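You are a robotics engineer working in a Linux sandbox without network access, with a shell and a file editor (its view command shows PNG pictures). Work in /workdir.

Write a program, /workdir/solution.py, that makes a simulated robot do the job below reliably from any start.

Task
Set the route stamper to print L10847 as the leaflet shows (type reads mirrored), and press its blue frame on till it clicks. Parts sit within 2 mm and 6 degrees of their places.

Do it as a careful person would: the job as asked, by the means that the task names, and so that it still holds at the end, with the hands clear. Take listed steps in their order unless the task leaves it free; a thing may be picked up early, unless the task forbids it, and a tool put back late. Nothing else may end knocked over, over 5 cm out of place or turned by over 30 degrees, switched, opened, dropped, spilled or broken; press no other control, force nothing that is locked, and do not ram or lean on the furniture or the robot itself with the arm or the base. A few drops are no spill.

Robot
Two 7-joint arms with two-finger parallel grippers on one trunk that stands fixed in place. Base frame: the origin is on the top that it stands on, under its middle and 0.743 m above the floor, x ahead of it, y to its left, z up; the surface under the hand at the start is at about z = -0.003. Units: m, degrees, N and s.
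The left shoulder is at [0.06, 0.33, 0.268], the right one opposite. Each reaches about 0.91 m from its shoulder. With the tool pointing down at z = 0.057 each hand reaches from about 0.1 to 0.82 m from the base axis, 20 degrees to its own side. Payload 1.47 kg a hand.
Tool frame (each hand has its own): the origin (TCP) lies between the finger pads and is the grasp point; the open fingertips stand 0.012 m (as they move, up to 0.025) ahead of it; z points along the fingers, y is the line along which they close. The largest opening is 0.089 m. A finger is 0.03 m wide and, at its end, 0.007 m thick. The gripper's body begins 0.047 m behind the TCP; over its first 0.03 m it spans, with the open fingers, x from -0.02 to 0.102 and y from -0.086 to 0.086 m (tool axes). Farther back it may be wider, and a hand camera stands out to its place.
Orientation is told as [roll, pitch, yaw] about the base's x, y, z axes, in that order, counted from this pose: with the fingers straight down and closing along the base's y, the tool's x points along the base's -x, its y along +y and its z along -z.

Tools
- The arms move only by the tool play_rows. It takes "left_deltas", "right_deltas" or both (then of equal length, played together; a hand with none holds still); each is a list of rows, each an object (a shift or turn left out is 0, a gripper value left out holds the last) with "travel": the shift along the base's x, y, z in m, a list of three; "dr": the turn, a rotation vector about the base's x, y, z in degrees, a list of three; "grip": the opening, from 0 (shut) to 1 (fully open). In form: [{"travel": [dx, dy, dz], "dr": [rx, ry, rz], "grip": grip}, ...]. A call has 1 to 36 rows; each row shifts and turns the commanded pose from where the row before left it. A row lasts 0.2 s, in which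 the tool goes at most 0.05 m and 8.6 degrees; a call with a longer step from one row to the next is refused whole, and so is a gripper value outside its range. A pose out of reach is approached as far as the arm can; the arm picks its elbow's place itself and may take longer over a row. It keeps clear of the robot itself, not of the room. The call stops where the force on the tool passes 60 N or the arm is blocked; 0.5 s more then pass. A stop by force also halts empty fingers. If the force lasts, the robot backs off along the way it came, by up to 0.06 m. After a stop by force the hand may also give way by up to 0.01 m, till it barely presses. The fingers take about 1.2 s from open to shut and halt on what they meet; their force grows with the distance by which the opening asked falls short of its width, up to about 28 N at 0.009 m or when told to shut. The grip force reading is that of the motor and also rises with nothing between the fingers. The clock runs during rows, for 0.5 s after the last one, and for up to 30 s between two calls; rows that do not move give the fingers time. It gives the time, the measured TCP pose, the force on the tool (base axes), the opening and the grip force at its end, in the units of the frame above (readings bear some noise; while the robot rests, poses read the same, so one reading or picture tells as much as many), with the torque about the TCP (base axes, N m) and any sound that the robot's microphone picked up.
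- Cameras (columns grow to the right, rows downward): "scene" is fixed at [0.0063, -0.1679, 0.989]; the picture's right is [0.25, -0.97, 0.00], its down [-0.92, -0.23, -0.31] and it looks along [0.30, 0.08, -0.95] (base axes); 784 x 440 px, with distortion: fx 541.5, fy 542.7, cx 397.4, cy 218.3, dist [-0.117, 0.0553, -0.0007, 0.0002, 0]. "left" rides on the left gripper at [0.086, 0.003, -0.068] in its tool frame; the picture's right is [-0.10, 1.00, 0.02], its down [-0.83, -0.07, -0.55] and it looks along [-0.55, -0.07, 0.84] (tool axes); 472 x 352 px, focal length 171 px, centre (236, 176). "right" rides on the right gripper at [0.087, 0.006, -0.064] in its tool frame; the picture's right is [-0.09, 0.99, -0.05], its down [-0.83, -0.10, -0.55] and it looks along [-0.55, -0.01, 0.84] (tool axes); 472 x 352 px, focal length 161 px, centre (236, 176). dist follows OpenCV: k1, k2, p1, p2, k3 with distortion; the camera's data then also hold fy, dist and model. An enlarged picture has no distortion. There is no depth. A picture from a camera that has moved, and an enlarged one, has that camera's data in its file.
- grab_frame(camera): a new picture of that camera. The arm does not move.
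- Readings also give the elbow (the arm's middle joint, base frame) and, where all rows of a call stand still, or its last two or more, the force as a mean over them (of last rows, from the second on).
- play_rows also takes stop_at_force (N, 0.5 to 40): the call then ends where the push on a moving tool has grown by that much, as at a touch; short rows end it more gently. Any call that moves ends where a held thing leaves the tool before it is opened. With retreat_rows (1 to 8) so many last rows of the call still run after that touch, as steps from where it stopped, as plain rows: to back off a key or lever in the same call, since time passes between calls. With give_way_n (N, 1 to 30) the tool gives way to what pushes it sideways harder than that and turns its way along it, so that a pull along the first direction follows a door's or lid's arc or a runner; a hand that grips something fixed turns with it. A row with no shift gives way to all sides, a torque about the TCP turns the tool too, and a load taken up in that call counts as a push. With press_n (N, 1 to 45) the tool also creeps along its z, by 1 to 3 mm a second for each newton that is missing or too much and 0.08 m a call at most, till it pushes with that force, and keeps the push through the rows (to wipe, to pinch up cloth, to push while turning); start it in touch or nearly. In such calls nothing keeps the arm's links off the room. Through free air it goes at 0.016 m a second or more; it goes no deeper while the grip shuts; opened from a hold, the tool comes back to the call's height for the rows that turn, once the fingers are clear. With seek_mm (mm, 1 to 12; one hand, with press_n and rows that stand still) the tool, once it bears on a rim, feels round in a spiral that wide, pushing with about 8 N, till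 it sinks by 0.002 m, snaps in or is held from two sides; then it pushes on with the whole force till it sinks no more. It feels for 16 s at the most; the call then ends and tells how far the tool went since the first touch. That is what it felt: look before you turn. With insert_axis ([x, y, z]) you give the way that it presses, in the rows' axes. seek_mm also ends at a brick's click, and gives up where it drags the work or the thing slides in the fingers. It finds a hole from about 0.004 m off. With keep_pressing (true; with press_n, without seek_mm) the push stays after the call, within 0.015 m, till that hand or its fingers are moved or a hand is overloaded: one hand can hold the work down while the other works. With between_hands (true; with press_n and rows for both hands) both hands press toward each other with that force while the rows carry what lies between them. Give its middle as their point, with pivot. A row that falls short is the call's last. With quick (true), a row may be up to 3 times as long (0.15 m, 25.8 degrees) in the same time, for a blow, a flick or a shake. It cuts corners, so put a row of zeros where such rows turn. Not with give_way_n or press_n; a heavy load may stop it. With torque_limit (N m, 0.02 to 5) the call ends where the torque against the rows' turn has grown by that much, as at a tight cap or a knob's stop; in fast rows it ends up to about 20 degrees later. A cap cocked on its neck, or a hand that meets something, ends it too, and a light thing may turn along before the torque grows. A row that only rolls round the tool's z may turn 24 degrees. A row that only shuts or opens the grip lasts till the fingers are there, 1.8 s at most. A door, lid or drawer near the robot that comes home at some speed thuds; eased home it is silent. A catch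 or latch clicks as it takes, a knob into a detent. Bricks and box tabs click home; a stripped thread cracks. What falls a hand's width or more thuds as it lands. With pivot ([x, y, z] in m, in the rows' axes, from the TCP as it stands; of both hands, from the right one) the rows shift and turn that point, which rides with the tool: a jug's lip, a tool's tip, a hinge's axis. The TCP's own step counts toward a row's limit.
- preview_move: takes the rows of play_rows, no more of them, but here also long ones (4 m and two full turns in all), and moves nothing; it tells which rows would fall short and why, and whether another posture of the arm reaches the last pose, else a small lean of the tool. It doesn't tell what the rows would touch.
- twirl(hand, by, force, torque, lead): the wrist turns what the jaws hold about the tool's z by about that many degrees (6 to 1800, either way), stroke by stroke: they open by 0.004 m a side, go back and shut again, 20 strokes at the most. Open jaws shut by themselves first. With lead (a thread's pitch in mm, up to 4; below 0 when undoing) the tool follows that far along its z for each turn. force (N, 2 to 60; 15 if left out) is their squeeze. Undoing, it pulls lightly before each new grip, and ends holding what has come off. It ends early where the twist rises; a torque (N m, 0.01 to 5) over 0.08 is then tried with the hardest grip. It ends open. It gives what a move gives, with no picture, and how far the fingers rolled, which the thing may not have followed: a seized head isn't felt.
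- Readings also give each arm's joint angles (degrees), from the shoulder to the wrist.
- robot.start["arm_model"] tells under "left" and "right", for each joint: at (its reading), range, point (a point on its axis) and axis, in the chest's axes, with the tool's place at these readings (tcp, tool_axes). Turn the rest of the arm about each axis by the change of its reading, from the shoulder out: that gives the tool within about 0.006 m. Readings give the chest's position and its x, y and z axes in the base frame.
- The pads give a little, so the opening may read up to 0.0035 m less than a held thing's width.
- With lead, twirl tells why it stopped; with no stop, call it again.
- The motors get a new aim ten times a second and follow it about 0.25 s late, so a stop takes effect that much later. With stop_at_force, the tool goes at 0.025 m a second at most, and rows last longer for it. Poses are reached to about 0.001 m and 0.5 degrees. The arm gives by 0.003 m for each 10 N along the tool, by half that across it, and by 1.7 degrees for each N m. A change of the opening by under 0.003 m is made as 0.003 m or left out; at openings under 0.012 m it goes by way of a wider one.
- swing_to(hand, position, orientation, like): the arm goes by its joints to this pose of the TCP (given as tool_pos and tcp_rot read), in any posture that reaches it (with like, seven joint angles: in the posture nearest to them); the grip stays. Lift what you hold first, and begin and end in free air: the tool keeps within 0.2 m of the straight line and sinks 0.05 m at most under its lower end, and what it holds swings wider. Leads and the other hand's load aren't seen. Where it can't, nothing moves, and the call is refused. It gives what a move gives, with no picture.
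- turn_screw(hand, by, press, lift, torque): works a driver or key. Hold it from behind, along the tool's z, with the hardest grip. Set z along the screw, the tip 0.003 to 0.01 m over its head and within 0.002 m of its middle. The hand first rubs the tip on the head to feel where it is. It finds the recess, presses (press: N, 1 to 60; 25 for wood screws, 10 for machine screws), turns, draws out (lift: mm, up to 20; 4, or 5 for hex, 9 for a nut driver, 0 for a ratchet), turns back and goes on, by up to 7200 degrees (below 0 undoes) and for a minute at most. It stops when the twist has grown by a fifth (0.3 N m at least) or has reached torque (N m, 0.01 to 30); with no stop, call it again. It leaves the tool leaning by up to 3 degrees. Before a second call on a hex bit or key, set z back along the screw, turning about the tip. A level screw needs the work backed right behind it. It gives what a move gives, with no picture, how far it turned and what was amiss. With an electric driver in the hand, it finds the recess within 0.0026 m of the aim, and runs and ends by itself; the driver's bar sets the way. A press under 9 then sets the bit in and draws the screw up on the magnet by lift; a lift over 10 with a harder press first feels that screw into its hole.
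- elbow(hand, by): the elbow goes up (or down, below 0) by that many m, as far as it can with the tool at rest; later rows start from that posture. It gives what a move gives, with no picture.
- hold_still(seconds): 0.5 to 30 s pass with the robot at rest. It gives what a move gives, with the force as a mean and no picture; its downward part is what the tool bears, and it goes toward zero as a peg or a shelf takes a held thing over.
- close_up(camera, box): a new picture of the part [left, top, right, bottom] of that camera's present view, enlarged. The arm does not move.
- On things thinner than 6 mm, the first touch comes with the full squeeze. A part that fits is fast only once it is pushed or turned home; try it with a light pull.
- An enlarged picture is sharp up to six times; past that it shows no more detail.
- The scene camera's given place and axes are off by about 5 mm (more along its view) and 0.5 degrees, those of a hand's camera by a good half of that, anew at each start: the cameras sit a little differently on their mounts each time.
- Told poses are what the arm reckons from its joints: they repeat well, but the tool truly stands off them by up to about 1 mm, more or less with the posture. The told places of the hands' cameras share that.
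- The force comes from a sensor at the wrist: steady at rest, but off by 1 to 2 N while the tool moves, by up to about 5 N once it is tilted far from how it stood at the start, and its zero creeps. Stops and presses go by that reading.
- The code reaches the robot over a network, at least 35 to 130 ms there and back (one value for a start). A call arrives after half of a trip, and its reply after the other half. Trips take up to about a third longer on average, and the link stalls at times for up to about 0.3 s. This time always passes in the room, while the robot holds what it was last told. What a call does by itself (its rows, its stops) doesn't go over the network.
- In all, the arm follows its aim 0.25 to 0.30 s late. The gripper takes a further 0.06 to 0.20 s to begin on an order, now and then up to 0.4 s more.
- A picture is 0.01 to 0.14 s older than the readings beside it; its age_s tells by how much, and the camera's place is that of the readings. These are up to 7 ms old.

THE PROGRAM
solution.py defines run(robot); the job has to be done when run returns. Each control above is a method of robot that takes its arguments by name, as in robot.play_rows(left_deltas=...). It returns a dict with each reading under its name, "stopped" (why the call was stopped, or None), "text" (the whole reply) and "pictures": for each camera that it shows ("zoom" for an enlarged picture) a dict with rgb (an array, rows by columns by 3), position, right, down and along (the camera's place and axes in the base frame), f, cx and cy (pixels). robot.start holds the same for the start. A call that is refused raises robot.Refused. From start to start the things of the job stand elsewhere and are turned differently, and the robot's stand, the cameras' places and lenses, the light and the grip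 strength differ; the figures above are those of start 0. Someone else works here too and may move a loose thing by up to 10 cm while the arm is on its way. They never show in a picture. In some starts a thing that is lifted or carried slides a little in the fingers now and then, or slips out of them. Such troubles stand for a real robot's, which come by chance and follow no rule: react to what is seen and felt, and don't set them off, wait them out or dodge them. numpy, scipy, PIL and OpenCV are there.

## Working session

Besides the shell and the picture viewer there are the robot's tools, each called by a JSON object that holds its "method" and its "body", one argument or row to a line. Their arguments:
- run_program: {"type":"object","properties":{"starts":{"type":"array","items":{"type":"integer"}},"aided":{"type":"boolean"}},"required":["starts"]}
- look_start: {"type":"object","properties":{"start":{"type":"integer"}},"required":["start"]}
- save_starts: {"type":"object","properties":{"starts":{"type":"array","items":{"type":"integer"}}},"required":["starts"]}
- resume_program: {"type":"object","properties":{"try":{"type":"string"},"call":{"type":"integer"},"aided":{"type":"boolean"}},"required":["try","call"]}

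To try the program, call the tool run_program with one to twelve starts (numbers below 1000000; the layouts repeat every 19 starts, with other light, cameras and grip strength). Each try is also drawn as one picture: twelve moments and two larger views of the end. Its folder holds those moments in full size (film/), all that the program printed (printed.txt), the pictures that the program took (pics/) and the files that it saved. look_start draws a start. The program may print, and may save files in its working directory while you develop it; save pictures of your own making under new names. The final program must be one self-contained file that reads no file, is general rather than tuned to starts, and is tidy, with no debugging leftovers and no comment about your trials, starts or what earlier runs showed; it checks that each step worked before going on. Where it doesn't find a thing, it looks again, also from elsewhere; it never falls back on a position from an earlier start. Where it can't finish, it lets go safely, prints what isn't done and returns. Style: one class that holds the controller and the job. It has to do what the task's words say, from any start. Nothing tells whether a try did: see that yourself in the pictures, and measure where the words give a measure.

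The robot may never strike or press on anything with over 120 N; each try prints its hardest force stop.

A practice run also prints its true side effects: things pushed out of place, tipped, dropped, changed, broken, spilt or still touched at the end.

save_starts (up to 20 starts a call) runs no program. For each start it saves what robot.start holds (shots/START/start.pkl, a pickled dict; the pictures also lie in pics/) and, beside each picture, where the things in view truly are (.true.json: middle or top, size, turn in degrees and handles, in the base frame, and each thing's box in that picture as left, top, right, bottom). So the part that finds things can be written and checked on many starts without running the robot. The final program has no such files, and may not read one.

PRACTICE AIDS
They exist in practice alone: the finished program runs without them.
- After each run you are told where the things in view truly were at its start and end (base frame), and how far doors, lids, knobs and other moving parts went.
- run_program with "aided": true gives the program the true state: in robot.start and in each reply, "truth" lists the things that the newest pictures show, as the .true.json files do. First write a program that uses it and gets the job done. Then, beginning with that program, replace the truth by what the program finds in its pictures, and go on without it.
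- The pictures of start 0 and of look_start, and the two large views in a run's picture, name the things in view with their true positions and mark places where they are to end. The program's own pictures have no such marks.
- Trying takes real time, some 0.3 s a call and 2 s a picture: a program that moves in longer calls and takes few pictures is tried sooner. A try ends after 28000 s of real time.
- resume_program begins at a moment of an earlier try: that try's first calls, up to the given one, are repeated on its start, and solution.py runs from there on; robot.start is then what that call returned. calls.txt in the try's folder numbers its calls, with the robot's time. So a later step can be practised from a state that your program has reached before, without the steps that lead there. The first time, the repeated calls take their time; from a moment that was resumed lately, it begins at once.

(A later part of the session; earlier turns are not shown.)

```bash
cd /workdir && cat src/e_job.py
```

```text
    # ------------------------------------------------------------ planning

    @staticmethod
    def grasp(axes, tip, width, cost, seated=None, stance=np.eye(4)):
        """A way to hold a part, in its axes, and the pose in its seat or on the table that it leads to."""
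        hold = pose(axes[:3, :3], tip) @ shift(z=-tip_reach(width))
        return Record(hold=hold, width=width, cost=cost, seated=seated, stance=stance)

    def seating_grasps(self, name):
        """Holds that can take the part into its seat; on a block they stay off its set neighbour."""
        if name == "frame":
            width, height = self.scale * WIDTH, 2.0
            spots = [(x, lean, abs(x) / 25 + lean / 9) for x, lean in product((0, 22, -22, 45, -45), (0, 14, 26))]
        else:
            width, height = self.scale * HEAD, self.scale * FOOT_TOP + 3
            flush = self.scale * (PITCH - THICKNESS / 2) - 15
            spots = [(flush - gap, 0, abs(gap - 3) / 4) for gap in (3, 2, 5.5, 8)]
            if not self.done:
                spots += [(0, 0, 0), (6, 0, 0.5)]
        ways = [np.eye(4), HALF_TURN] if name in SYMMETRIC else [np.eye(4)]
        for (x, lean, cost), flip, way in product(spots, (0, 180), ways):
            tip = apply(way, (x, 0, height + 11 * np.sin(np.radians(lean))))
            yield self.grasp(way @ turn(z=flip) @ TOOL_DOWN @ turn(y=lean), tip, width, cost + flip / 360, seated=way)

    def turning_grasps(self, name):
        """Holds by which a block can be set down on a free place, nearer to upright if it lies.

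        The tool leans by `first` to one side as it takes the block, by `second` to the other as it sets it down.
        """
        T, wire = self.things[name], self.shapes[name].wire
        upright = tilt(T) < 35
        for (axis, width), flip in product(((1, HEAD if upright else FOOT), (0, THICKNESS)), (0, 180)):
            closing = T[:3, axis] * np.copysign(1, np.cross(T[:3, 2], UP) @ T[:3, axis])
            if abs(closing[2]) > 0.72:
                continue
            down = unit(closing[2] * closing - UP)
            plumb = pose(T[:3, :3].T @ np.c_[np.cross(closing, down), closing, down])
            lacking = 180 - tilt(plumb)
            if upright:
                ways = np.array([(0, 0), (0, 9), (0, -9), (25, 9), (42, 11), (42, 4), (55, 6)]) * (-1 if flip else 1)
                ways = [(lacking - second, second, aside) for second, aside in ways]
            else:
                ways = [(55, 28), (45, 28), (0, 0)] + ([] if flip else [(28, 55), (20, 55), (12, 55)])
                ways = [(min(first, lacking), np.clip(lacking - first, 0, second), 0) for first, second in ways]
            for first, second, aside in ways:
                axes = plumb @ turn(y=-first)
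                end = TOOL_DOWN @ turn(y=second) @ inv(axes)
                tip = self.scale * FOOT_TOP * UP + aside * axes[:3, 0] + (3 * UP if upright else 9 * axes[:3, 2])
                for stance, lean in ((T, first), (end, second)) * 3:
                    floor = apply(stance, wire)[:, 2].min() + 2 + 15 * abs(np.sin(np.radians(lean)))
                    tip = tip + max(0.0, floor - apply(stance, tip)[2]) * stance[2, :3]
                cost = (8 + (min(lacking, 90) - first - second) / 12 + (axis == 0)
                        + upright * (abs(second) / 30 + abs(aside - second / 4) / 20))
                yield self.grasp(axes @ turn(z=flip), tip, self.scale * width, cost, stance=end)

    def effort(self, hand, tool, opening, ignore):
        """The cost of a tool pose, from its clearance and the arm's posture; infinite if it can't be."""
        gap = min(self.clearance(self.backed_off(tool, back), opening, ignore) for back in (0, 12))
        above = shift(z=60) @ self.backed_off(tool, 55)
        free = gap > -2 and self.clearance(above, opening) > 10
        options = postures(self.arms[hand], tool, above) if free else []
        return options[0][0] + 4 * max(0.0, 2.5 - gap) if options else np.inf

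    def cheapest(self, name, barred):
        """The cheapest way to take the part as it lies, but for the barred ones."""
        T, best = self.things[name], Record(cost=np.inf)
        grasps = list(self.seating_grasps(name)) if tilt(T) < 35 else []
        grasps += self.turning_grasps(name) if name in GLYPHS else []
        options = [(grasp.cost + 5 * (hand != self.hand_for(name)) + 2 * (play < 10)
                    + 1.5 * (not self.is_at(hand, T @ grasp.hold, 110, 10)), hand, play, grasp)
                   for grasp, hand, play in product(grasps, HANDS, (11, 6))]
        for cost, hand, play, grasp in sorted(options, key=lambda option: option[0]):
            key = (name, hand, *np.round(3 * grasp.hold[:3, 0]), *np.round(grasp.hold[:3, 3] / 5))
            cost += sum(count * (3 if failed == key else 1.5) for failed, count in self.failures.items()
                        if failed[:5] == key[:5])
            if (key, play) in barred:
                continue
            if cost < best.cost:
                cost += self.effort(hand, T @ grasp.hold, grasp.width + play, [name])
            if cost < best.cost and grasp.seated is not None:
                cost += self.effort(hand, self.seat(name) @ grasp.seated @ grasp.hold, grasp.width + 8,
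                                    ["body", name, *self.done])
            if cost < best.cost:
                best = Record(**{**vars(grasp), "cost": cost}, hand=hand, name=name, play=play, key=key,
                              put_back=False)
        if best.cost == np.inf:
            self.forget(name)
            raise RuntimeError("there is no way to take it")
        return best

    def plan(self, name):
        """The cheapest way to take the part in which the robot keeps clear of itself."""
        barred = []
        while True:
            plan = self.cheapest(name, barred)
            self.park(other(plan.hand))
            step = step_between(self.aims[plan.hand], self.things[name] @ plan.hold)
            rows = [{**row_for(step), "grip": (plan.width + plan.play + 4) / OPEN}]
            verdict = self.robot.preview_move(**{plan.hand + "_deltas": rows})["text"]
            if "fall short" not in verdict or "another posture" in verdict:
                return plan
            barred.append((plan.key, plan.play))

    @staticmethod
    def hand_for(name):
        return "left" if name in GLYPHS else "right"

    def free_place(self):
        """The tool pose that sets the load down as planned, at any yaw, on bare table; else where it lay."""
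        load, shape = self.load, self.shapes[self.load.name]
        arm, here = self.arms[load.hand], self.tool(load.hand)
        room = cv2.distanceTransform(np.uint8(self.bare), cv2.DIST_L2, 5)[::10, ::10].ravel() * MAP_CELL
        spots = MAP_GRID[::10, ::10].reshape(-1, 2)
        for thing, T in self.screens():
            room = np.minimum(room, norm(spots[:, None] - apply(T, thing.wire[::5])[:, :2], axis=2).min(1) - 10)
        costs = (norm(spots - here[:2, 3], axis=1) / 200 + norm(spots - (290, 0), axis=1) / 150
                 + (shape.radius + 25 - room).clip(0) / 5)
        stance = pose(load.stance[:3, :3]) @ shift(*-shape.middle)
        height = self.table + 0.5 - apply(stance, shape.wire)[:, 2].min()
        options = [(np.inf, load.origin)]
        for i in np.argsort(costs)[:60]:
            if room[i] < shape.radius or not self.on_table(np.r_[spots[i], self.table]) or len(options) > 25:
                continue
            for yaw in range(0, 360, 30):
                tool = shift(*spots[i], height) @ turn(z=yaw) @ stance @ inv(load.pose)
                if self.clearance(shift(z=8) @ tool, load.width + 10) > 8:
                    options += [(costs[i] + cost + 0.4 * norm(joints - self.joints(load.hand)), tool)
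                                for cost, joints in postures(arm, tool, shift(z=70) @ tool)[:1]]
        return min(options, key=lambda option: option[0])[1]

    # ------------------------------------------------------------ handling

    def reach(self, hand, goal, then=None):
        if not self.go(hand, goal, then):
            raise RuntimeError("the arm does not get there")

    def approach(self, name):
        """Brings a hand over the part and plans anew from the near view. Gives the plan."""
        for looks in range(4):
            plan = self.plan(name)
            grasp = self.things[name] @ plan.hold
            over = self.raised(plan.hand, self.backed_off(grasp, 35))
            if looks and self.is_at(plan.hand, over, *NEARBY):
                break
            if self.opening(plan.hand) > plan.width + 14:
                self.grip(plan.hand, plan.width + plan.play)
            self.failures[plan.key] += 1
            self.reach(plan.hand, over, grasp)
            self.failures[plan.key] -= 1
            if name in GLYPHS:
                self.read_again(plan.hand, name)
            self.track(plan.hand, name, either_way=name == "8")
            self.spot_blocks(plan.hand, [self.look_at(plan.hand, grasp[:3, 3], 80)], name)
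        return plan

    def pick(self, plan):
        hand, name = plan.hand, plan.name
        grasp = self.things[name] @ plan.hold
        self.failures[plan.key] += 1
        self.grip(hand, plan.width + plan.play)
        self.reach(hand, self.raised(hand, self.backed_off(grasp, 35)), grasp)
        if not self.move(hand, grasp, stride=4, touch=5):
            self.forget(name)
            raise RuntimeError("the fingers met something")
        self.track(hand, name)
        if not self.is_at(hand, self.things[name] @ plan.hold, 2.0, 6):
            self.move(hand, self.things[name] @ plan.hold, touch=5)
        self.grip(hand, plan.width - SQUEEZE)
        if abs(self.opening(hand) - plan.width + 1) > 3.5:
            self.grip(hand, plan.width + plan.play)
            self.forget(name)
            raise RuntimeError("the fingers did not close on it as they should")
        self.failures[plan.key] -= 1
        held = inv(self.tool(hand)) @ self.things.pop(name)
        plan.pose, plan.origin, self.load = squeezed(held, self.shapes[name].middle), self.tool(hand), plan
        self.lift(hand)

    def check_load(self):
        """Measures how the load sits in the fingers. A block counts as turned only if it clearly is."""
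        load = self.load
        view = self.look_at_part(load.hand, load.name, self.tool(load.hand) @ load.pose, 8)
        view.load, guess = [], view.tool @ load.pose
        found = self.fit_part([view], load.name, guess, (3, 1, 3, 1, 6, 1), COARSE[1:])
        if load.name in GLYPHS and norm(turn_between(guess, found.pose)) < 3:
            found = self.fit_part([view], load.name, guess, (3, 3, 3, 0.01, 0.01, 0.01), COARSE[1:])
        if found.coloured < 0.4 or found.matched < 0.5:
            self.check_grip()
            raise RuntimeError("it has shifted in the fingers")
        load.pose = inv(view.tool) @ found.pose

    def release(self):
        load, self.load = self.load, None
        self.things[load.name] = self.tool(load.hand) @ load.pose
        self.grip(load.hand, load.width + 8)

    def set_down(self, tool):
        """Lowers the load toward that tool pose, and lets go where it touches."""
        hand = self.load.hand
        self.reach(hand, self.raised(hand, tool), tool)
        if self.move(hand, shift(z=10) @ tool, stride=5, touch=6, rest=0):
            self.move(hand, tool, stride=2, touch=4)
        self.release()
        self.lift(hand)

    def over_seat(self, height, x=0.0, y=0.0):
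        return self.seat(self.load.name) @ shift(x, y, height) @ self.load.seated @ inv(self.load.pose)

    def view_seat(self, height):
        """Takes the load to that height over its seat and measures the body and the load from there."""
        hand, name, views = self.load.hand, self.load.name, []
        for aside in (-72, 72) if name == "frame" else (0,):
            goal = self.over_seat(height, y=aside * self.scale)
            if aside and self.clearance(goal, self.load.width) < 5:
                continue
            self.reach(hand, goal, self.over_seat(0))
            views.append(self.look_at_part(hand, "body", self.things["body"]))
        if name in GLYPHS:
            views.append(self.look_at(hand, apply(self.seat(name), FOOT_TOP * UP), 32))
        self.check_load()
        return self.track_body(views)

    def insert(self):
        """Lowers the load into its seat, a little aside each time that it meets the rim."""
        hand, name = self.load.hand, self.load.name
        rim = self.scale * (TYPE_TOP - FOOT_TOP if name == "frame" else FOOT_TOP)
        caught = self.scale * 0.6 * (PIN_HEIGHT if name == "frame" else FOOT_TOP)
        high = self.table + CARRY_HEIGHT - self.seat(name)[2, 3]
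        for _ in range(3):
            if self.view_seat(high) and (name == "frame" or self.view_seat(rim + 10)):
                break
            self.find(hand, "body")
        else:
            raise RuntimeError("the body can't be measured")
        for x, y in ((0, 0), (0, 0), (0.7, 0), (-0.7, 0), (0, 0.7), (0, -0.7), (1.4, 0), (-1.4, 0)):
            self.move(hand, self.over_seat(rim + 4, x, y), rest=1)
            self.move(hand, self.over_seat(0.5, x, y), stride=2.2, touch=4)
            if (inv(self.seat(name)) @ self.tool(hand) @ self.load.pose)[2, 3] < caught or self.clicked:
                self.release()
                self.things[name] = self.seat(name)
                self.lift(hand)
                return
            self.move(hand, shift(z=10) @ self.aims[hand])
            if not self.view_seat(rim + 10):
                break
        raise RuntimeError("it does not go into its seat")

    def is_seated(self, name):
        off = inv(self.seat(name)) @ self.things[name]
        right_way = off[0, 0] > 0.98 or name in SYMMETRIC and off[0, 0] < -0.98
        level = tilt(off) < (4 if name == "frame" else 9)
        return right_way and level and norm(off[:2, 3]) < 6 and abs(off[2, 3]) < 4

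    def press(self, hand, tool):
        """Presses down from that pose, ever harder, till a click is heard or the force is at its limit."""
        self.move(hand, shift(z=-6) @ tool, stride=2, touch=4)
        for _ in range(14):
            if self.state[hand + "_ft_force"][2] > (8 if self.clicked else MOST_FORCE):
                break
            drift = np.round(step_between(tool, self.tool(hand))[:2], 1)  # the arm gives sideways too
            step = -np.r_[drift, 2.5, 0, 0, 0]
            self.aims[hand] = nudged(self.aims[hand], step)
            if self.play(hand, [row_for(step), STILL])["stopped"]:
                self.aims[hand] = self.tool(hand)
        self.move(hand, tool, stride=6, rest=0)
        self.lift(hand)

    def press_frame(self, hand):
        """Presses on both rails of the frame, the fingers astride the type: in its middle, else at its ends."""
        opening = self.scale * (WINDOW[1] + 6)
        for x in (0, -50, 50):
            frame = levelled(self.things["frame"])
            way = np.eye(4) if self.tool(hand)[:3, 1] @ frame[:3, 1] > 0 else HALF_TURN
            tool = frame @ way @ shift(x, 0, self.scale * FRAME_HEIGHT + tip_reach(opening)) @ TOOL_DOWN
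            self.grip(hand, opening)
            if self.move(hand, shift(z=14) @ tool):
                self.press(hand, tool)
            if self.clicked:
                return
            self.track(hand, "frame")
        raise RuntimeError("it did not click")

    def recover(self):
        """Frees the hands after a setback."""
        for hand in HANDS:
            self.lift(hand)
        if self.load:
            self.load.put_back, again = True, self.load.put_back
            self.set_down(self.load.origin if again else self.free_place())

    # ------------------------------------------------------------ the job

    def survey(self):
        """Finds the leaflet and measures the body."""
        for hand in HANDS:
            self.calibrate(hand)
        views = [self.look(hand) for hand in HANDS]
        self.spot_leaflet(views)
        for hand in HANDS * 2:
            self.find(hand, "body")
            if self.study_body(hand):
                self.spot_leaflet(views)
                return
            self.forget("body")
        raise LookupError("the body can't be measured")

    def proofread(self, hand):
        """Checks from above that every block still sits in its pocket. One that doesn't is set anew."""
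        place = self.things["body"][:3, 3]
        if not any(self.visit(hand, self.aimed(hand, place, yaw, 10, 180)) for yaw in VIEW_YAWS):
            raise RuntimeError("the arm does not get over the body")
        if not self.track_body([self.look_at_part(hand, "body", self.things["body"])]):
            raise RuntimeError("the body is not where it was seen")
        self.proofed = True
        for name in CODE:
            seat = self.seat(name)
            found = self.fit_resting([self.look_at_part(hand, name, seat, 9)], name, seat, reaches=FINE)
            self.things[name] = found.pose
            if not (found.good and self.is_seated(name)):
                self.done.remove(name)
                self.forget(name)
        if self.done != set(CODE):
            raise RuntimeError("a block needs a nearer look")

    def try_part(self, name):
        """One go at a part. Tells whether it is set now, and not just made easier to take."""
        self.recover()
        self.find(self.hand_for(name), "body")
        if name == "frame" and not self.proofed:
            self.proofread(self.hand_for(name))
        self.find(self.hand_for(name), name)
        plan = self.approach(name)
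        if not self.is_seated(name):
            self.pick(plan)
            if plan.seated is None:
                self.set_down(self.free_place())
                self.forget(name)
                return False
            self.insert()
            self.track(plan.hand, name)
            if not self.is_seated(name):
                raise RuntimeError("it does not sit in its seat")
        if name == "frame":
            self.press_frame(plan.hand)
        return True

    def set_parts(self):
        tries = Counter()
        while not self.clicked:
            name = next(name for name in STEPS if name not in self.done)
            tries[name] += 1
            if tries[name] > 10:
                raise LookupError(f"{title(name)} could not be set")
            try:
                if self.try_part(name):
                    self.done.add(name)
            except (RuntimeError, self.robot.Refused) as setback:
                print(f"Setback with {title(name)}: {setback}.")

    def withdraw(self):
        """Lets go of any load and takes both hands clear."""
        for _ in range(3):
            try:
                self.recover()
                for hand in HANDS:
                    self.lift(hand, 160)
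                return
            except (RuntimeError, self.robot.Refused) as setback:
                print(f"Setback in withdrawing: {setback}.")

    def run(self):
        try:
            self.survey()
            self.set_parts()
            print(f"The stamper is set to print {CODE} and its frame has clicked on.")
        except (LookupError, RuntimeError, self.robot.Refused) as trouble:
            missing = [title(name) for name in STEPS if name not in self.done]
            print(f"Stopped: {trouble}. Not set: {', '.join(missing)}.")
        self.withdraw()


def run(robot):
    StamperJob(robot).run()
```

```bash
cd /workdir && cat dev/dbg.py dev/rep.py dev/lg.sh dev/judge.py dev/ed.py; df -h /workdir | tail -1
```

```text
import pickle, time, traceback
class Rec:
    def __init__(s,r): s._r=r; s.log=[]; s.start=r.start; s.Refused=r.Refused
    def __getattr__(s,n):
        f=getattr(s._r,n)
        def g(**k):
            try: o=f(**k)
            except s.Refused as e:
                s.log.append((n,k,str(e))); LOG('REFUSED',n,str(e)[:200]); raise
            s.log.append((n,k,o))
            for t in o.get('truth') or []:
                if 'centre' not in t: continue
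                p=1000*np.array(t['centre']); q=TRUE.setdefault(t['name'],p)
                if norm(p-q)>3:
                    TRUE[t['name']]=p
                    if abs(p[2]-q[2])<12 and max(p[2],q[2])<TRUE["route stamper body"][2]+8: LOG('TRUTH moved',t['name'],q.round(),p.round())
            if n in('play_rows','swing_to'):
                h=k.get('hand') or ('left' if 'left_deltas' in k else 'right')
                extra=[l for l in o['text'].split('\n') if not l.startswith(('left_','right_','left joints','right joints','chest','clock','stopped','head','hardest'))]
                LOG(f'  [{len(s.log)}]',n,h,o['clock'],o[h+'_tool_pos'],o[h+'_tcp_rot'],[round(a) for a in o[h+'_joint angles']],'F',o[h+'_ft_force'],'w',o[h+'_gripper_width'],(o['stopped'] or '')[:75],extra or '')
            return o
        return g
LOGF=[]; TRUE={}
def LOG(*a): LOGF.append(' '.join(str(x) for x in a))
def PT(T): return None if T is None else f'({T[0,3]:.1f},{T[1,3]:.1f},{T[2,3]:.1f}) yaw {heading(T[:3,0]):.1f} tilt {tilt(T):.1f}'
def FMT(o):
    if isinstance(o,np.ndarray): return PT(o) if o.shape==(4,4) else (str(o.round(2).tolist()) if o.size<13 else '..')
    if isinstance(o,Record): return '{'+' '.join(k+':'+FMT(v) for k,v in vars(o).items() if k in('pose','name','coloured','matched','overlap','hand','goal','hold','cost','final','width') and 'image' not in vars(o))+'}'
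    if isinstance(o,(float,np.floating)): return f'{o:.2f}'
    if isinstance(o,(list,tuple)): return '['+','.join(FMT(x) for x in o[:8])+']'
    return str(o)
def trace(*names):
    for n in names:
        if not hasattr(StamperJob,n): continue
        def mk(n,f):
            def g(self,*a,**k):
                o=f(self,*a,**k); LOG(n,*[x for x in a if isinstance(x,str)],'->',FMT(o)); return o
            return g
        setattr(StamperJob,n,mk(n,getattr(StamperJob,n)))
_fit=fit
def fit(sightings,spread,reaches):
    o=_fit(sightings,spread,reaches)
    if len(spread)>6 or spread[3]==0.1 and len(sightings)==2: LOG('    fit',FMT(o))
    return o
def wrap(main):
    def run(robot):
        r=Rec(robot)
        try: main(r)
        except Exception: LOG(traceback.format_exc()); print(traceback.format_exc()[-600:])
        for l in r.log:
            if isinstance(l[2],dict):
                for p in (l[2].get('pictures') or {}).values(): p['rgb']=cv2.imencode('.png',np.array(p['rgb']))[1]
        pickle.dump((r.start,r.log),open('rec.pkl','wb')); open('log.txt','w').write('\n'.join(LOGF)+'\n')
    return run
# offline helpers: exec(open('dev/rep.py').read())
import glob,pickle,sys,os
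open('/tmp/all.py','w').write(''.join(open(f).read() for f in sorted(glob.glob('/workdir/src/*.py')))); exec(compile(open('/tmp/all.py').read(),'/tmp/all.py','exec'))
exec(open('/workdir/dev/dbg.py').read())
class Stop(BaseException): pass
class Replay:
    class Refused(Exception): pass
    def __init__(s,run,upto=None):
        s.start,s.log=pickle.load(open(f'{run}/rec.pkl','rb')); s.i=0; s.upto=upto or len(s.log)
        for o in [s.start]+[l[2] for l in s.log]:
            if isinstance(o,dict):
                for p in (o.get('pictures') or {}).values():
                    if p['rgb'].ndim<3: p['rgb']=cv2.imdecode(p['rgb'],1)
    def __getattr__(s,n):
        def g(**k):
            if s.i>=s.upto: raise Stop()
            m,kk,o=s.log[s.i]
            if m!=n: print('MISMATCH at',s.i+1,n,m); raise Stop()
            s.i+=1
            if isinstance(o,str): raise s.Refused(o)
            return o
        return g
def draw(view,items,zoom=2):
    im=cv2.resize((255*np.clip(view.image/np.percentile(view.image,99.5),0,1)**0.8).astype(np.uint8)[...,::-1],None,fx=zoom,fy=zoom,interpolation=cv2.INTER_CUBIC)
    for k,(shape,T) in enumerate(items):
        p=visible_edges(view,shape,T,[it for j,it in enumerate(items) if j!=k])[1]
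        for q in p: cv2.circle(im,tuple(np.int32(((q+0.5)*zoom-0.5)*16)),22,[(0,255,0),(0,255,255),(255,255,0),(255,0,255)][k%4],-1,cv2.LINE_AA,4)
    return im
def grid(ims,cols,out):
    ims=list(ims)
    while len(ims)%cols: ims.append(ims[0]*0)
    cv2.imwrite(out,np.vstack([np.hstack(ims[i:i+cols]) for i in range(0,len(ims),cols)]))
class Still:
    class Refused(Exception): pass
    def __init__(s,n):
        import json
        s.start=pickle.load(open(f'/workdir/shots/{n}/start.pkl','rb'))
        s.true={x['name']:x for c in ('scene','left','right') for x in json.load(open(f'/workdir/shots/{n}/pics/000_{c}.true.json'))['things']}
    def grab_frame(s,camera): return s.start
SHOTS=sorted(int(x) for x in os.listdir('/workdir/shots') if x.isdigit() and os.path.exists(f'/workdir/shots/{x}/start.pkl'))
def collect(run,method,upto=None):
    """replays the run with its own code and collects calls of a method"""
    import types
    m=types.ModuleType('m'); src=open(glob.glob(f'/workdir/runs/{run}*/solution.py')[0]).read(); exec(src,m.__dict__); m.print=lambda *a:None
    calls=[]; f=getattr(m.StamperJob,method); r=Replay(glob.glob(f'/workdir/runs/{run}*')[0],upto)
    def g(self,*a,**k):
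        st=Record(i=r.i,things=dict(self.things),load=self.load and Record(**vars(self.load)),a=a,k=k,job=self,state=dict(self.state),done=list(self.done),out=None); calls.append(st)
        st.out=f(self,*a,**k); return st.out
    setattr(m.StamperJob,method,g)
    try: m.main(r)
    except Stop: pass
    return calls
#!/bin/sh
# compact log: lg.sh run from to
sed -n "${2:-1},${3:-9999}p" /workdir/runs/$1*/log.txt | sed -e 's/ hand out of reach, approached as far as the arm can//; s/the force on the tool changed.*/FORCE/; s/play_rows/rows/; s/swing_to/swing/; s/, /,/g; s/coloured/c/; s/matched/m/; s/pose://; s/  */ /g; s/fit_part/fit/; s/overlap/o/' | cut -c1-${W:-210}
# judge.py RUN... : compact verdict from the last truth in rec.pkl (aided runs)
import sys,glob,pickle,numpy as np
N={'letter l':'L','figure one':'1','figure zero':'0','figure eight':'8','figure four':'4','figure seven':'7'}
for run in sys.argv[1:]:
  for d in sorted(glob.glob(f'/workdir/runs/{run}*')):
    st,log=pickle.load(open(d+'/rec.pkl','rb')); first={};last={}
    for o in [st]+[l[2] for l in log]:
        if isinstance(o,dict):
            for t in o.get('truth') or []: first.setdefault(t['name'],t); last[t['name']]=t
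    L=open(d+'/log.txt').read().split('\n')
    el=[o for _,_,o in log if isinstance(o,dict) and 'left_elbow' in o]
    print(d[14:],len(log),'calls; refused',sum('REFUSED' in l for l in L),'stops',sum('stopped in' in l for l in L),'elbow y',max(o['left_elbow'][1] for o in el),min(o['right_elbow'][1] for o in el),
      'maxF',round(max(np.linalg.norm(o[h+'_ft_force']) for o in el for h in('left','right')),1))
    for i,l in enumerate(L):
        if 'TRUTH' in l or 'PRINT S' in l or 'Trace' in l: print('   ',i+1,l[:130])
        elif "['" in l and 'snap' not in l and "['hardest" not in l: print('   ',i+1,l[l.index("['"):].replace(' hand out of reach, approached as far as the arm can','')[:90])
import glob
FILES={f:open(f).read() for f in sorted(glob.glob('/workdir/src/*.py'))}
def _which(a):
    fs=[f for f,s in FILES.items() if a in s]; assert len(fs)==1 and FILES[fs[0]].count(a)==1,(len(fs),a); return fs[0]
def rep(a,b):
    f=_which(a); FILES[f]=FILES[f].replace(a,b)
def cut(a,b,new):
    f=_which(a); s=FILES[f]; i=s.index(a); j=s.index(b,i+1) if b else len(s); FILES[f]=s[:i]+new+s[j:]
def save():
    for f,s in FILES.items(): open(f,'w').write(s)
/dev/vda        252G  3.3G   78G   5% /
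```

```bash
cd /workdir && cat src/a_shapes.py src/b_vision.py
```

```text
"""Sets the route stamper to print L10847 and presses its frame on till it clicks.

Each part is found by fitting its edges to enlarged pictures of the hand cameras.
Lengths are in mm and angles in degrees. A pose is a 4x4 matrix, in the base frame
unless said otherwise.
"""
from collections import Counter
from functools import lru_cache
from itertools import product
from types import SimpleNamespace as Record

import cv2
import numpy as np
from numpy.linalg import inv, norm
from scipy.spatial.transform import Rotation

CODE = "L10847"
STEPS = (*CODE, "frame")
SYMMETRIC = ("1", "0", "frame")
HANDS = ("left", "right")

# Proportions of the parts. Their common scale is measured on the body.
LENGTH, WIDTH, BODY_HEIGHT = 172.0, 52.0, 37.7
PITCH, POCKET, PIN_X, PIN_HEIGHT = 22.5, (20.4, 35.5), 77.0, 7.4
FRAME_HEIGHT, WINDOW, HOLE = 8.8, (134.7, 27.5), 3.45
THICKNESS, FOOT, HEAD = 19.0, 34.0, 24.9
FOOT_TOP, HEAD_TOP, TYPE_TOP = 13.3, 27.75, 30.4

# The lowest drawings on the leaning leaflet: across, up from its foot, length, height and skew.
LEAFLET_DRAWINGS = ((-150, 70, 84, 44, 7), (-25, 80, 132, 58, 8), (126, 72, 134, 42, 0))
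LEAFLET_LEAN = 25.0

# Colour contrasts, as weights on the logarithms of red, green and blue.
PLAIN, RED, BLUE, DARK = (0, 0, 0), (1, -1.3, 0.3), (-1, 0, 1), (-0.33, -0.33, -0.33)

UP = np.array([0.0, 0.0, 1.0])
TOOL_DOWN = np.diag([-1.0, 1.0, -1.0, 1.0])
HALF_TURN = np.diag([-1.0, -1.0, 1.0, 1.0])


# ---------------------------------------------------------------- poses

def pose(axes=np.eye(3), origin=(0, 0, 0)):
    T = np.eye(4)
    T[:3, :3], T[:3, 3] = axes, origin
    return T


def shift(x=0.0, y=0.0, z=0.0):
    return pose(origin=(x, y, z))


def turn(x=0.0, y=0.0, z=0.0):
    return pose(cv2.Rodrigues(np.radians([x, y, z]))[0])


def nudged(T, step):
    """T shifted by step[:3] and turned about its own origin by step[3:6], in outer axes."""
    return pose(turn(*step[3:6])[:3, :3] @ T[:3, :3], T[:3, 3] + step[:3])


def apply(T, points):
    return np.asarray(points) @ T[:3, :3].T + T[:3, 3]


def unit(v):
    return v / np.maximum(norm(v, axis=-1, keepdims=True), 1e-9)


def dot(a, b):
    return (a * b).sum(-1)


def turn_between(A, B):
    return Rotation.from_matrix(B[:3, :3] @ A[:3, :3].T).as_rotvec(degrees=True)


def step_between(A, B):
    return np.r_[B[:3, 3] - A[:3, 3], turn_between(A, B)]


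def tilt(T):
    return np.degrees(np.arccos(np.clip(T[2, 2], -1, 1)))


def heading(v):
    return np.degrees(np.arctan2(v[1], v[0]))


def wrapped(angle):
    return (angle + 180) % 360 - 180


def levelled(T):
    """T turned by the shortest way till its z points up."""
    return nudged(T, np.r_[0, 0, 0, unit(np.cross(T[:3, 2], UP)) * tilt(T)])


def squeezed(T, middle):
    """A part's pose in tool axes once the pads have centred it and turned it square to them."""
    axis = T[:3, np.abs(T[1, :3]).argmax()]
    T = nudged(T @ shift(*middle), np.r_[0, 0, 0, np.degrees(np.cross(axis, (0, np.sign(axis[1]), 0)))])
    return shift(y=-T[1, 3]) @ T @ shift(*-middle)


def tool_pose(position, yaw, pitch=0.0):
    return shift(*position) @ turn(z=yaw) @ turn(y=pitch) @ TOOL_DOWN


# ---------------------------------------------------------------- shapes

def rectangle(length, width, x=0.0, y=0.0):
    return np.array([(-1, -1), (1, -1), (1, 1), (-1, 1)]) * (length / 2, width / 2) + (x, y)


def arc(x, y, rx, ry, start, end, count):
    angles = np.radians(np.linspace(start, end, count))
    return np.c_[x + rx * np.cos(angles), y + ry * np.sin(angles)]


def ellipse(x, y, rx, ry, count=16):
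    return arc(x, y, rx, ry, 0, 360, count + 1)[:-1]


# The mirrored faces of the type, spares included: the outline, then its holes.
GLYPHS = {
    "L": [[(6.15, 9.95), (2.3, 9.95), (2.3, -6.15), (-6.15, -6.15), (-6.15, -9.95), (6.15, -9.95)]],
    "1": [rectangle(3.8, 19.9)],
    "0": [ellipse(0, 0, 6.55, 10.05, 32), ellipse(0, 0, 2.75, 6.25, 20)],
    "8": [np.r_[arc(0, 4.2, 6.1, 5.8, -42, 222, 15)[:-1], arc(0, -3.95, 6.45, 6.05, 135, 405, 15)[:-1]],
          ellipse(0, 4.2, 2.2, 2.0, 12), ellipse(0, -3.95, 2.55, 2.2, 12)],
    "4": [[(-4.8, 10), (-4.8, -0.1), (-6.85, -0.1), (-6.85, -3.9), (-4.8, -3.9), (-4.8, -9.95),
           (-1, -9.95), (-1, -3.9), (6.85, -3.9), (6.85, -1.85), (-2.9, 10)],
          [(-1, -0.1), (1.3, -0.1), (-1, 2.7)]],
    "7": [[(-6.65, 9.95), (2.1, -10), (5.55, -8.5), (-0.85, 6.15), (6.65, 6.15), (6.65, 9.95)]],
    "6": [[(-1.8, 9.9), (-4.1, 7.1), (-0.6, 4.2), (1.1, 1.9), (-2.4, 1.7), (-5.2, -0.5), (-6.2, -4.1),
           (-5.1, -7.3), (-2.6, -9.5), (-0.2, -9.9), (3.3, -9), (5.9, -5.3), (6.2, -2.8), (5.1, 2.4),
           (3.4, 5.2), (1, 7.9)], ellipse(0, -3.9, 2.3, 2.2, 10)],
    "3": [[(0.8, 10), (-2.6, 9.2), (-4.8, 6.6), (-5.1, 3.4), (-3.7, 0.6), (-5.1, -1.4), (-5.4, -4),
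           (-4.4, -7.3), (-1.8, -9.5), (1.1, -10), (5.4, -8.7), (5.4, -4.4), (1.4, -6.1), (-0.6, -5.8),
           (-1.5, -3.8), (-0.3, -1.9), (2.3, -1.6), (2.3, 2), (-0.5, 2.8), (-1.1, 4.4), (1, 6.1),
           (4.9, 5), (4.9, 9)]],
    "H": [[(-7.4, 10), (-7.4, -10), (-3.9, -10), (-3.9, -1.9), (3.9, -1.9), (3.9, -10), (7.4, -10),
           (7.4, 10), (3.9, 10), (3.9, 1.9), (-3.9, 1.9), (-3.9, 10)]],
}
RASTER = 6  # cells per mm in the map of a prism's cross-section


def prism(rings, z0, z1, edges="", tone=PLAIN, bevel=0.0):
    """An outline with holes, drawn out along z. edges: those to fit (top, bottom, vertical)."""
    return Record(rings=[np.array(ring, float) for ring in rings], z0=z0, z1=z1,
                  edges=edges, tone=tone, bevel=bevel)


def box(x0, x1, y0, y1, z0, z1):
    return prism([rectangle(x1 - x0, abs(y1 - y0), (x0 + x1) / 2, (y0 + y1) / 2)], z0, z1)


def edge_samples(part, spacing):
    """Rows of: point, direction, the normals of both faces, tone and bevel."""
    def fractions(length):
        count = max(1, int(length / spacing))
        return (np.arange(count) + 1) / (count + 1)

    rows, look = [], (*part.tone, part.bevel)
    for ring in part.rings:
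        sides = np.roll(ring, -1, 0) - ring
        along = np.c_[unit(sides), np.zeros(len(ring))]
        out = np.cross(along, UP)
        for i, corner in enumerate(ring):
            for key, z, face in (("t", part.z1, UP), ("b", part.z0, -UP)):
                if key in part.edges:
                    rows += [(*corner + u * sides[i], z, *along[i], *out[i], *face, *look)
                             for u in fractions(norm(sides[i]))]
            if "v" in part.edges and out[i] @ out[i - 1] < 0.5 and along[i - 1] @ out[i] > 0:
                rows += [(*corner, part.z0 + u * (part.z1 - part.z0), *UP, *out[i], *out[i - 1], *look)
                         for u in fractions(part.z1 - part.z0)]
    return rows


def make_shape(parts, scale=1.0, spacing=1.5):
    """Joins prisms: edge samples for fitting, and a wire of points for clearance tests."""
    samples, wire = [], []
    for part in parts:
        part.rings = [scale * (ring if (cv2.contourArea(np.float32(ring), True) > 0) == (i == 0)
                               else ring[::-1]) for i, ring in enumerate(part.rings)]
        part.z0, part.z1 = scale * part.z0, scale * part.z1
        part.low = np.r_[part.rings[0].min(0), part.z0]
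        part.high = np.r_[part.rings[0].max(0), part.z1]
        size = part.high - part.low
        part.section = None
        if sum(map(len, part.rings)) > 4:
            section = np.zeros(np.int32(size[1::-1] * RASTER) + 2, np.uint8)
            cv2.fillPoly(section, [np.int32((ring - part.low[:2]) * RASTER) for ring in part.rings], 1)
            part.section = cv2.erode(section, np.ones((5, 5), np.uint8)) > 0
        samples += edge_samples(part, spacing)
        for axis, a, b in product(range(3), (0, 1), (0, 1)):
            wire += [part.low + size * np.roll((u, a, b), axis)
                     for u in np.linspace(0, 1, int(np.clip(size[axis] / 3, 2, 20)))]
    wire = np.array(wire)
    middle = (wire.min(0) + wire.max(0)) / 2
    return Record(parts=parts, samples=np.array(samples), wire=wire, middle=middle,
                  radius=norm(wire - middle, axis=1).max())


def part_shapes(scale):
    """Origins: the middle of the body's top, and of the frame's and each block's underside."""
    outline = rectangle(LENGTH, WIDTH)
    pockets = [rectangle(*POCKET, (i - 2.5) * PITCH) for i in range(6)]
    holes = [ellipse(x, 0, HOLE, HOLE) for x in (-PIN_X, PIN_X)]
    shapes = {
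        "body": make_shape([prism([outline], -FOOT_TOP, 0, "tbv", DARK, 0.6),
                            prism([outline], -BODY_HEIGHT, -FOOT_TOP, "bv", DARK, 1.5),
                            prism([outline] + pockets, -1, 0, "t", PLAIN, 0.5)], scale, 2.5),
        "frame": make_shape([prism([outline, rectangle(*WINDOW)] + holes, 0, FRAME_HEIGHT,
                                   "tbv", BLUE, 0.6)], scale, 2.5)}
    edges = shapes["frame"].samples  # its short edges are to count as much as its long ones
    shapes["frame"].samples = np.repeat(edges, np.where(np.abs(edges[:, 4]) > 0.999, 3, 1), axis=0)
    for name, rings in GLYPHS.items():
        shapes[name] = make_shape([
            prism(rings, HEAD_TOP, TYPE_TOP, "tbv", RED),
            prism([rectangle(THICKNESS, HEAD)], FOOT_TOP, HEAD_TOP, "tv", PLAIN, 0.6),
            prism([rectangle(THICKNESS, FOOT)], 0, FOOT_TOP, "tbv", PLAIN, 0.6)], scale)
    return shapes


def tip_reach(opening):
    """How far the fingertips stand ahead of the TCP; the fingers swing on 55 mm links."""
    return np.sqrt(55.0 ** 2 - (opening / 2 - 9.15) ** 2) - 30.5


@lru_cache(maxsize=None)
def hand_shape(opening, whole=True):
    """The hand in tool axes; not whole, it is only what stands before the hand's own camera."""
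    tip, half = tip_reach(opening), opening / 2
    parts = [box(-28, 28, -52, 52, -80, -47), box(-62, 45, -52, 52, -280, -80)]
    for side in (-1, 1):
        parts += [box(-15, 15, side * half, side * (half + 7.4), tip - 40, tip),
                  box(-8, 8, side * (half + 7.4), side * (half + 13), tip - 40, tip - 6),
                  box(-16, 16, side * half, side * (half + 20), tip - 52, tip - 38),
                  box(-16, 16, side * min(half, 12), side * (half + 43), tip - 80, tip - 50)]
    if whole:
        parts.append(box(45, 114, -24, 24, -110, -46))
    return make_shape(parts)


def finger_shape():
    """A fingertip in detail: x across it, y along it from its end, z outward from the pad."""
    def plate(half, start, end):
        corner = arc(half - 3, end - 3, 3, 3, 0, 90, 5)
        return [np.r_[[(-half, start), (half, start)], corner, corner[::-1] * (-1, 1)]]

    shape = make_shape([prism(plate(14.66, -33, -0.3), 0.1, 2.1, "b", DARK),
                        prism(plate(15.0, -13, 0), 2.1, 7.5, "t", DARK),
                        prism([rectangle(2, 2, 13.13, -1.88)], 2.6, 7.0, "v", DARK)], spacing=0.8)
    shape.samples = shape.samples[shape.samples[:, 7] > -0.9]
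    return shape


def finger_poses(opening):
    return [turn(z=yaw) @ shift(0, -opening / 2, tip_reach(opening)) @ turn(x=90) for yaw in (0, 180)]


def hidden_by(shape, T, points, eye):
    """Which points the shape at T hides from the eye."""
    points, eye = apply(inv(T), points), apply(inv(T), eye)
    rays = eye - points + 1e-9
    hidden = np.zeros(len(points), bool)
    near = np.flatnonzero(norm(np.cross(shape.middle - points, unit(rays)), axis=1) < shape.radius)
    points, rays = points[near], rays[near]
    for part in shape.parts if len(near) else ():
        a, b = (part.low + 0.2 - points) / rays, (part.high - 0.2 - points) / rays
        enter, leave = np.minimum(a, b).max(1).clip(0), np.maximum(a, b).min(1).clip(None, 1)
        hit = np.flatnonzero(leave > enter)
        if part.section is not None and len(hit):
            depths = np.linspace(enter[hit], leave[hit], 12)[..., None]
            cells = np.int32((points[hit] + depths * rays[hit] - part.low) * RASTER)
            hit = hit[part.section[cells[..., 1], cells[..., 0]].any(0)]
        hidden[near[hit]] = True
    return hidden


def distance_to(shape, T, points):
    """The least distance of the points from the boxes round the shape's parts; below 0 inside."""
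    points = apply(inv(T), points)
    beyond = np.array([np.maximum(part.low - points, points - part.high) for part in shape.parts])
    return (norm(beyond.clip(0), axis=2) + beyond.max(2).clip(None, 0)).min()


# ---------------------------------------------------------------- pictures

def project(view, points):
    """Pixels of points given in the camera's axes."""
    return points[..., :2] / np.maximum(points[..., 2:], 1e-3) * view.f + view.centre


def pixels_of(view, points):
    return project(view, apply(inv(view.pose), points))


def rays_of(view, pixels):
    flat = (np.atleast_2d(pixels) - view.centre) / view.f
    return unit(np.c_[flat, np.ones(len(flat))]) @ view.pose[:3, :3].T


def point_at_height(view, pixel, z):
    ray = rays_of(view, pixel)[0]
    return view.pose[:3, 3] + ray * (z - view.pose[2, 3]) / min(ray[2], -1e-3)


def pixels_per_mm(view, point):
    return view.f / max(apply(inv(view.pose), point)[2], 20.0)


def in_picture(view, pixels, margin=3):
    return ((pixels > margin) & (pixels < view.size - 1 - margin)).all(-1)


def in_sight(view, points, screens=(), margin=3):
    """Which points lie in the picture, not hidden by the hand, its load or a (shape, pose) screen."""
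    seen = in_picture(view, pixels_of(view, points), margin)
    for shape, T in [*view.hand, *view.load, *screens]:
        seen[seen] = ~hidden_by(shape, T, points[seen], view.pose[:3, 3])
    return seen


def sample(image, pixels):
    pixels = np.float32(pixels.clip(-1e4, 1e4))
    return cv2.remap(image, pixels[..., 0], pixels[..., 1], cv2.INTER_LINEAR,
                     borderMode=cv2.BORDER_REPLICATE)


def ramp(value, low, high):
    return np.clip((value - low) / (high - low), 0, 1)


def shade(rgb, tone):
    return np.log(rgb + 4) @ np.float32(tone)


def blueness(rgb):
    return ramp(shade(rgb, BLUE), 0.2, 0.5)


def darkness(rgb):
    """The pictures are scaled so that the table reads about 100."""
    return ramp(rgb.mean(-1), 75, 50) * (1 - blueness(rgb))


MAP_CELL = 3.0
MAP_GRID = np.stack(np.meshgrid(np.arange(-60, 720, MAP_CELL), np.arange(-640, 580, MAP_CELL)), -1)


def top_view(view, z):
    """The picture laid onto the level z, and which cells of that map it shows."""
    points = np.dstack([MAP_GRID, np.full(MAP_GRID.shape[:2], z)])
    seen = in_sight(view, points.reshape(-1, 3)).reshape(points.shape[:2])
    return sample(view.image, pixels_of(view, points)), seen


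def match_outline(views, feature, z, rings, yaws):
    """Poses on the level z where the outline is filled by the feature, the best ones first."""
    maps = [top_view(view, z) for view in views]
    evidence = np.float32(sum((feature(rgb) - 0.3) * seen for rgb, seen in maps)
                          / np.maximum(sum(seen.astype(int) for _, seen in maps), 1))
    half = int(norm(np.vstack(rings), axis=1).max() / MAP_CELL) + 10
    scores = []
    for yaw in yaws:
        inside = np.zeros((2 * half + 1,) * 2, np.float32)
        cv2.fillPoly(inside, [np.int32(np.round(ring @ turn(z=yaw)[:2, :2].T / MAP_CELL + half))
                              for ring in rings], 1)
        around = cv2.dilate(inside, cv2.getStructuringElement(cv2.MORPH_ELLIPSE, (15, 15))) - inside
        scores.append(cv2.filter2D(evidence, -1, inside / inside.sum() - around / around.sum(),
                                   borderType=cv2.BORDER_CONSTANT))
    best, which, found = np.max(scores, 0), np.argmax(scores, 0), []
    while len(found) < 3 and best.max() > 0.2:
        cell = np.unravel_index(best.argmax(), best.shape)
        found.append(shift(*MAP_GRID[cell], z) @ turn(z=yaws[which[cell]]))
        best[norm(MAP_GRID - MAP_GRID[cell], axis=2) < 70] = 0
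    return found


def match_leaflet(views, z, xs, ys, yaws, inset):
    """(score, x, y, yaw) of the leaflet's foot where its drawings stand out best from the paper."""
    border = np.array([(u, 0, w) for u, w in product((-1, -0.4, 0.4, 1), (-1, 1))])
    rings = np.array([np.vstack([
        apply(turn(x=-LEAFLET_LEAN) @ shift(x, 0, up) @ turn(y=skew),
              border * (length / 2 + out, 0, height / 2 + out))
        for x, up, length, height, skew in LEAFLET_DRAWINGS]) for out in (-inset, inset)])
    places, found = np.array(list(product(xs, ys, [z]))), []
    for yaw in yaws:
        score = 0
        for view in views:
            inner, outer = (pixels_of(view, places[:, None] + ring) for ring in apply(turn(z=yaw), rings))
            ink = shade(view.image, (-1.5, 0, 0.75))
            score += (ramp(sample(ink, inner) - sample(ink, outer), -0.5, 0.5) * 2 - 1) \
                * in_picture(view, outer)
        score = score.mean(1)
        found.append((score.max(), *places[score.argmax(), :2], yaw))
    return max(found)


# ---------------------------------------------------------------- fitting edges

def visible_edges(view, shape, T, screens):
    """The shape's edge points that the view shows, with their outward pixel normals and tones."""
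    point, along, face_a, face_b, tone, bevel = np.split(shape.samples, [3, 6, 9, 12, 15], axis=1)
    sight = unit(apply(inv(T), view.pose[:3, 3]) - point)
    facing_a, facing_b = dot(sight, face_a), dot(sight, face_b)
    outline = facing_a * facing_b < 0
    keep = outline | (~tone.any(1) & (np.minimum(facing_a, facing_b) > 0.15))
    keep[keep] = in_sight(view, apply(T, point[keep]), [(shape, T), *screens])
    corner = face_a + face_b
    out = unit(np.cross(along, sight))
    out *= np.sign(dot(out, corner))[:, None]
    point = (point + bevel * (np.where(outline[:, None], out, unit(corner)) - corner))[keep]
    pixel, ahead, beside = (pixels_of(view, apply(T, point + 0.1 * step))
                            for step in (0, along[keep], out[keep]))
    normal = unit(ahead - pixel)[:, ::-1] * (1, -1)
    return point, pixel, normal * np.sign(dot(normal, beside - pixel))[:, None], tone[keep]


def find_edges(view, pixel, normal, tone, reach):
    """Along each normal: the offset of the likeliest edge within reach, and how sure it is."""
    stride = max(0.5, reach / 25)
    steps = np.arange(-np.ceil(reach / stride) - 4, np.ceil(reach / stride) + 5) * stride
    line = pixel[:, None] + steps[:, None] * normal[:, None]
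    tangent = (normal[:, ::-1] * (1, -1))[:, None]
    profile = np.mean([sample(view.image, line + k * tangent) for k in (-3, -1.5, 0, 1.5, 3)], 0)
    slope = norm(profile[:, 4:-2] - profile[:, 2:-4], axis=2)
    before, here, after = slope[:, :-2], slope[:, 1:-1], slope[:, 2:]
    contrast = dot(np.log(profile[:, :-8] + 4) - np.log(profile[:, 8:] + 4), tone[:, None])
    strength = here * ((here >= before) & (here >= after))
    strength *= np.where(tone.any(1)[:, None], ramp(contrast, 0.05, 0.3), 1)
    best = np.arange(len(pixel)), np.argmax(strength * np.exp(-(steps[4:-4] / reach) ** 2), 1)
    bend = np.minimum(before[best] - 2 * here[best] + after[best], -1e-6)
    offset = steps[4:-4][best[1]] + stride * np.clip((before[best] - after[best]) / (2 * bend), -1, 1)
    return offset, ramp(strength[best], view.noise, 3 * view.noise)


def fit(sightings, spread, reaches):
    """Finds the parameters x (about 0 +- spread) that lay the shapes' edges onto the pictures'.

    A sighting is (view, shape, place, screens), where place(x) is the shape's pose as that view
    sees it. Edges are sought within each of the reaches (mm) in turn. Gives x and the shares of
    the coloured edges and of all edges that are matched.
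    """
    spread = np.array(spread, float)
    x = np.zeros(len(spread))
    for reach in reaches:
        rows = []
        for view, shape, place, screens in sightings:
            T = place(x)
            point, pixel, normal, tone = visible_edges(view, shape, T, screens)
            if len(point) < 8:
                continue
            density = pixels_per_mm(view, apply(T, point.mean(0)))
            offset, sure = find_edges(view, pixel, normal, tone, max(2.0, reach * density))
            slopes = [dot(pixels_of(view, apply(place(x + step), point)) - pixel, normal) / 1e-3
                      for step in 1e-3 * np.eye(len(x))]
            tolerance = max(0.7, 0.4 * reach * density)
            rows.append(np.c_[offset / tolerance, sure, tone.any(1), np.transpose(slopes) / tolerance])
        if not rows:
            return x, 0.0, 0.0
        rows = np.vstack(rows)
        offset, sure, coloured, slopes = rows[:, 0], rows[:, 1], rows[:, 2], rows[:, 3:]
        step = np.zeros(len(x))
        for softness in (9, 4, 2, 1, 1, 1):
            weight = sure * (1 + coloured) / (1 + (offset - slopes @ step) ** 2 / softness) ** 2
            step = np.linalg.solve(slopes.T @ (slopes * weight[:, None]) + np.diag(spread ** -2),
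                                   slopes.T @ (weight * offset) - x / spread ** 2)
        x = x + step
    matched = ramp(sure, 0, 0.3) * ramp(np.abs(offset - slopes @ step), 1.5, 0.5)
    return x, matched @ coloured / max(coloured.sum(), 15), matched.mean()


def fit_pose(views, shape, guess, spread, reaches, screens=()):
    """Refines a pose. The spread is that of shifts and turns along the shape's own axes."""
    def place(x):
        return guess @ shift(*(shape.middle + x[:3])) @ turn(*x[3:]) @ shift(*-shape.middle)

    x, coloured, matched = fit([(view, shape, place, screens) for view in views], spread, reaches)
    return Record(pose=place(x), coloured=coloured, matched=matched, score=(coloured + 3 * matched) / 4,
                  good=coloured > 0.6 and matched > 0.5)


def best_fit(fits):
    return max(fits, key=lambda found: found.score, default=None)


# ---------------------------------------------------------------- reading the type

RADII = np.linspace(0.1, 2.0, 14)
ANGLES = np.arange(72) * 5.0
POLAR = RADII[:, None, None] * np.c_[np.cos(np.radians(ANGLES)), np.sin(np.radians(ANGLES))]


def red_blobs(view):
    """The patches of a picture that have the colour of the type."""
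    red = shade(cv2.GaussianBlur(view.image, (0, 0), 0.6), RED)
    count, labels, stats, centres = cv2.connectedComponentsWithStats(np.uint8(red > 0.33))
    blobs = []
    for i in range(1, count):
        left, top, width, height, area = stats[i]
        if area >= 8 and red[labels == i].max() > 0.45:
            corners = np.array([(left, top), (left + width, top + height)])
            blobs.append(Record(mask=labels == i, centre=centres[i], area=area,
                                whole=in_picture(view, corners, 1).all()))
    return blobs


def silhouette(part, to_pixels, size):
    mask = np.zeros(size[::-1], np.uint8)
    for z in np.linspace(part.z0, part.z1, 6):
        cv2.fillPoly(mask, [np.int32(16 * to_pixels(np.c_[ring, np.full(len(ring), z)]).clip(-1e4, 1e4))
                            for ring in part.rings], 1, shift=4)
    return mask > 0


def signature(mask, points, to_pixels):
    """A patch's middle, its radius, and the spectrum of its rings round that middle."""
    middle = points.mean(0)
    radius = np.sqrt(points.var(0).sum())
    soft = cv2.GaussianBlur(np.float32(mask), (0, 0), 0.05 * np.sqrt(mask.sum()))
    rings = sample(soft, to_pixels(middle + radius * POLAR)) * np.sqrt(RADII)[:, None]
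    return middle, radius, np.fft.rfft(rings / norm(rings))


def facing(direction):
    """Axes whose z is the direction."""
    x = unit(np.cross((0.01, 1, 0), direction))
    return np.c_[x, np.cross(direction, x), direction]


def glyph_gallery(shapes):
    """How each glyph looks from all round."""
    rows = []
    for name, slant in product(GLYPHS, range(0, 73, 12)):
        count = max(1, round(26 * np.sin(np.radians(slant))))
        for azimuth in np.arange(count) * 360 / count:
            axes = facing(-(turn(z=azimuth) @ turn(y=slant))[:3, 2]).T
            part = shapes[name].parts[0]
            mask = silhouette(part, lambda p: (p - part.z1 * UP) @ axes[:2].T * 5 + 80, (160, 160))
            middle, radius, spectrum = signature(mask, np.argwhere(mask)[:, ::-1], lambda p: p)
            centre = part.z1 * UP + (middle - 80) / 5 @ axes[:2]
            rows.append((name, axes, centre, radius / 5, spectrum))
    return Record(**dict(zip(("name", "axes", "centre", "radius", "spectrum"), map(np.array, zip(*rows)))))


def guess_blocks(view, blob, gallery, table):
    """The likeliest (name, pose) of the block whose glyph the blob is."""
    eye, axes = view.pose[:3, 3], facing(rays_of(view, blob.centre)[0])
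    rays = rays_of(view, np.argwhere(blob.mask)[:, ::-1]) @ axes
    middle, radius, spectrum = signature(blob.mask, rays[:, :2] / rays[:, 2:],
                                         lambda p: pixels_of(view, eye + p @ axes[:, :2].T + axes[:, 2]))
    score = np.fft.irfft((spectrum * gallery.spectrum.conj()).sum(1))
    places = eye + (gallery.radius / radius)[:, None] * (axes @ np.r_[middle, 1])
    score -= 0.1 * ramp(np.abs(places[:, 2] - table - 35), 35 + 0.05 * (eye[2] - table), 130)[:, None]
    rolls = np.array([axes @ turn(z=angle)[:3, :3] for angle in ANGLES])
    stance = np.digitize(gallery.axes[:, :, 2] @ rolls[:, 2].T, np.cos(np.radians([9, 22, 38, 75])))
    score -= np.array([0, 0.008, 0.015, 0.03, 0.015])[stance]
    guesses = []
    for name, kind in product(GLYPHS, range(5)):
        own = np.where((gallery.name == name)[:, None] & (stance == kind), score, 0)
        i, k = np.unravel_index(own.argmax(), own.shape)
        if own[i, k] > max(0.8, score.max() - 0.04):
            T = pose(rolls[k] @ gallery.axes[i], places[i])
            guesses.append((own[i, k], name, (T if kind else levelled(T)) @ shift(*-gallery.centre[i])))
    return [guess[1:] for guess in sorted(guesses, key=lambda guess: -guess[0])[:6]]


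def overlap(view, shape, T, blob):
    mask = silhouette(shape.parts[0], lambda p: pixels_of(view, apply(T, p)), view.size)
    return (mask & blob.mask).sum() / (mask | blob.mask).sum()
```

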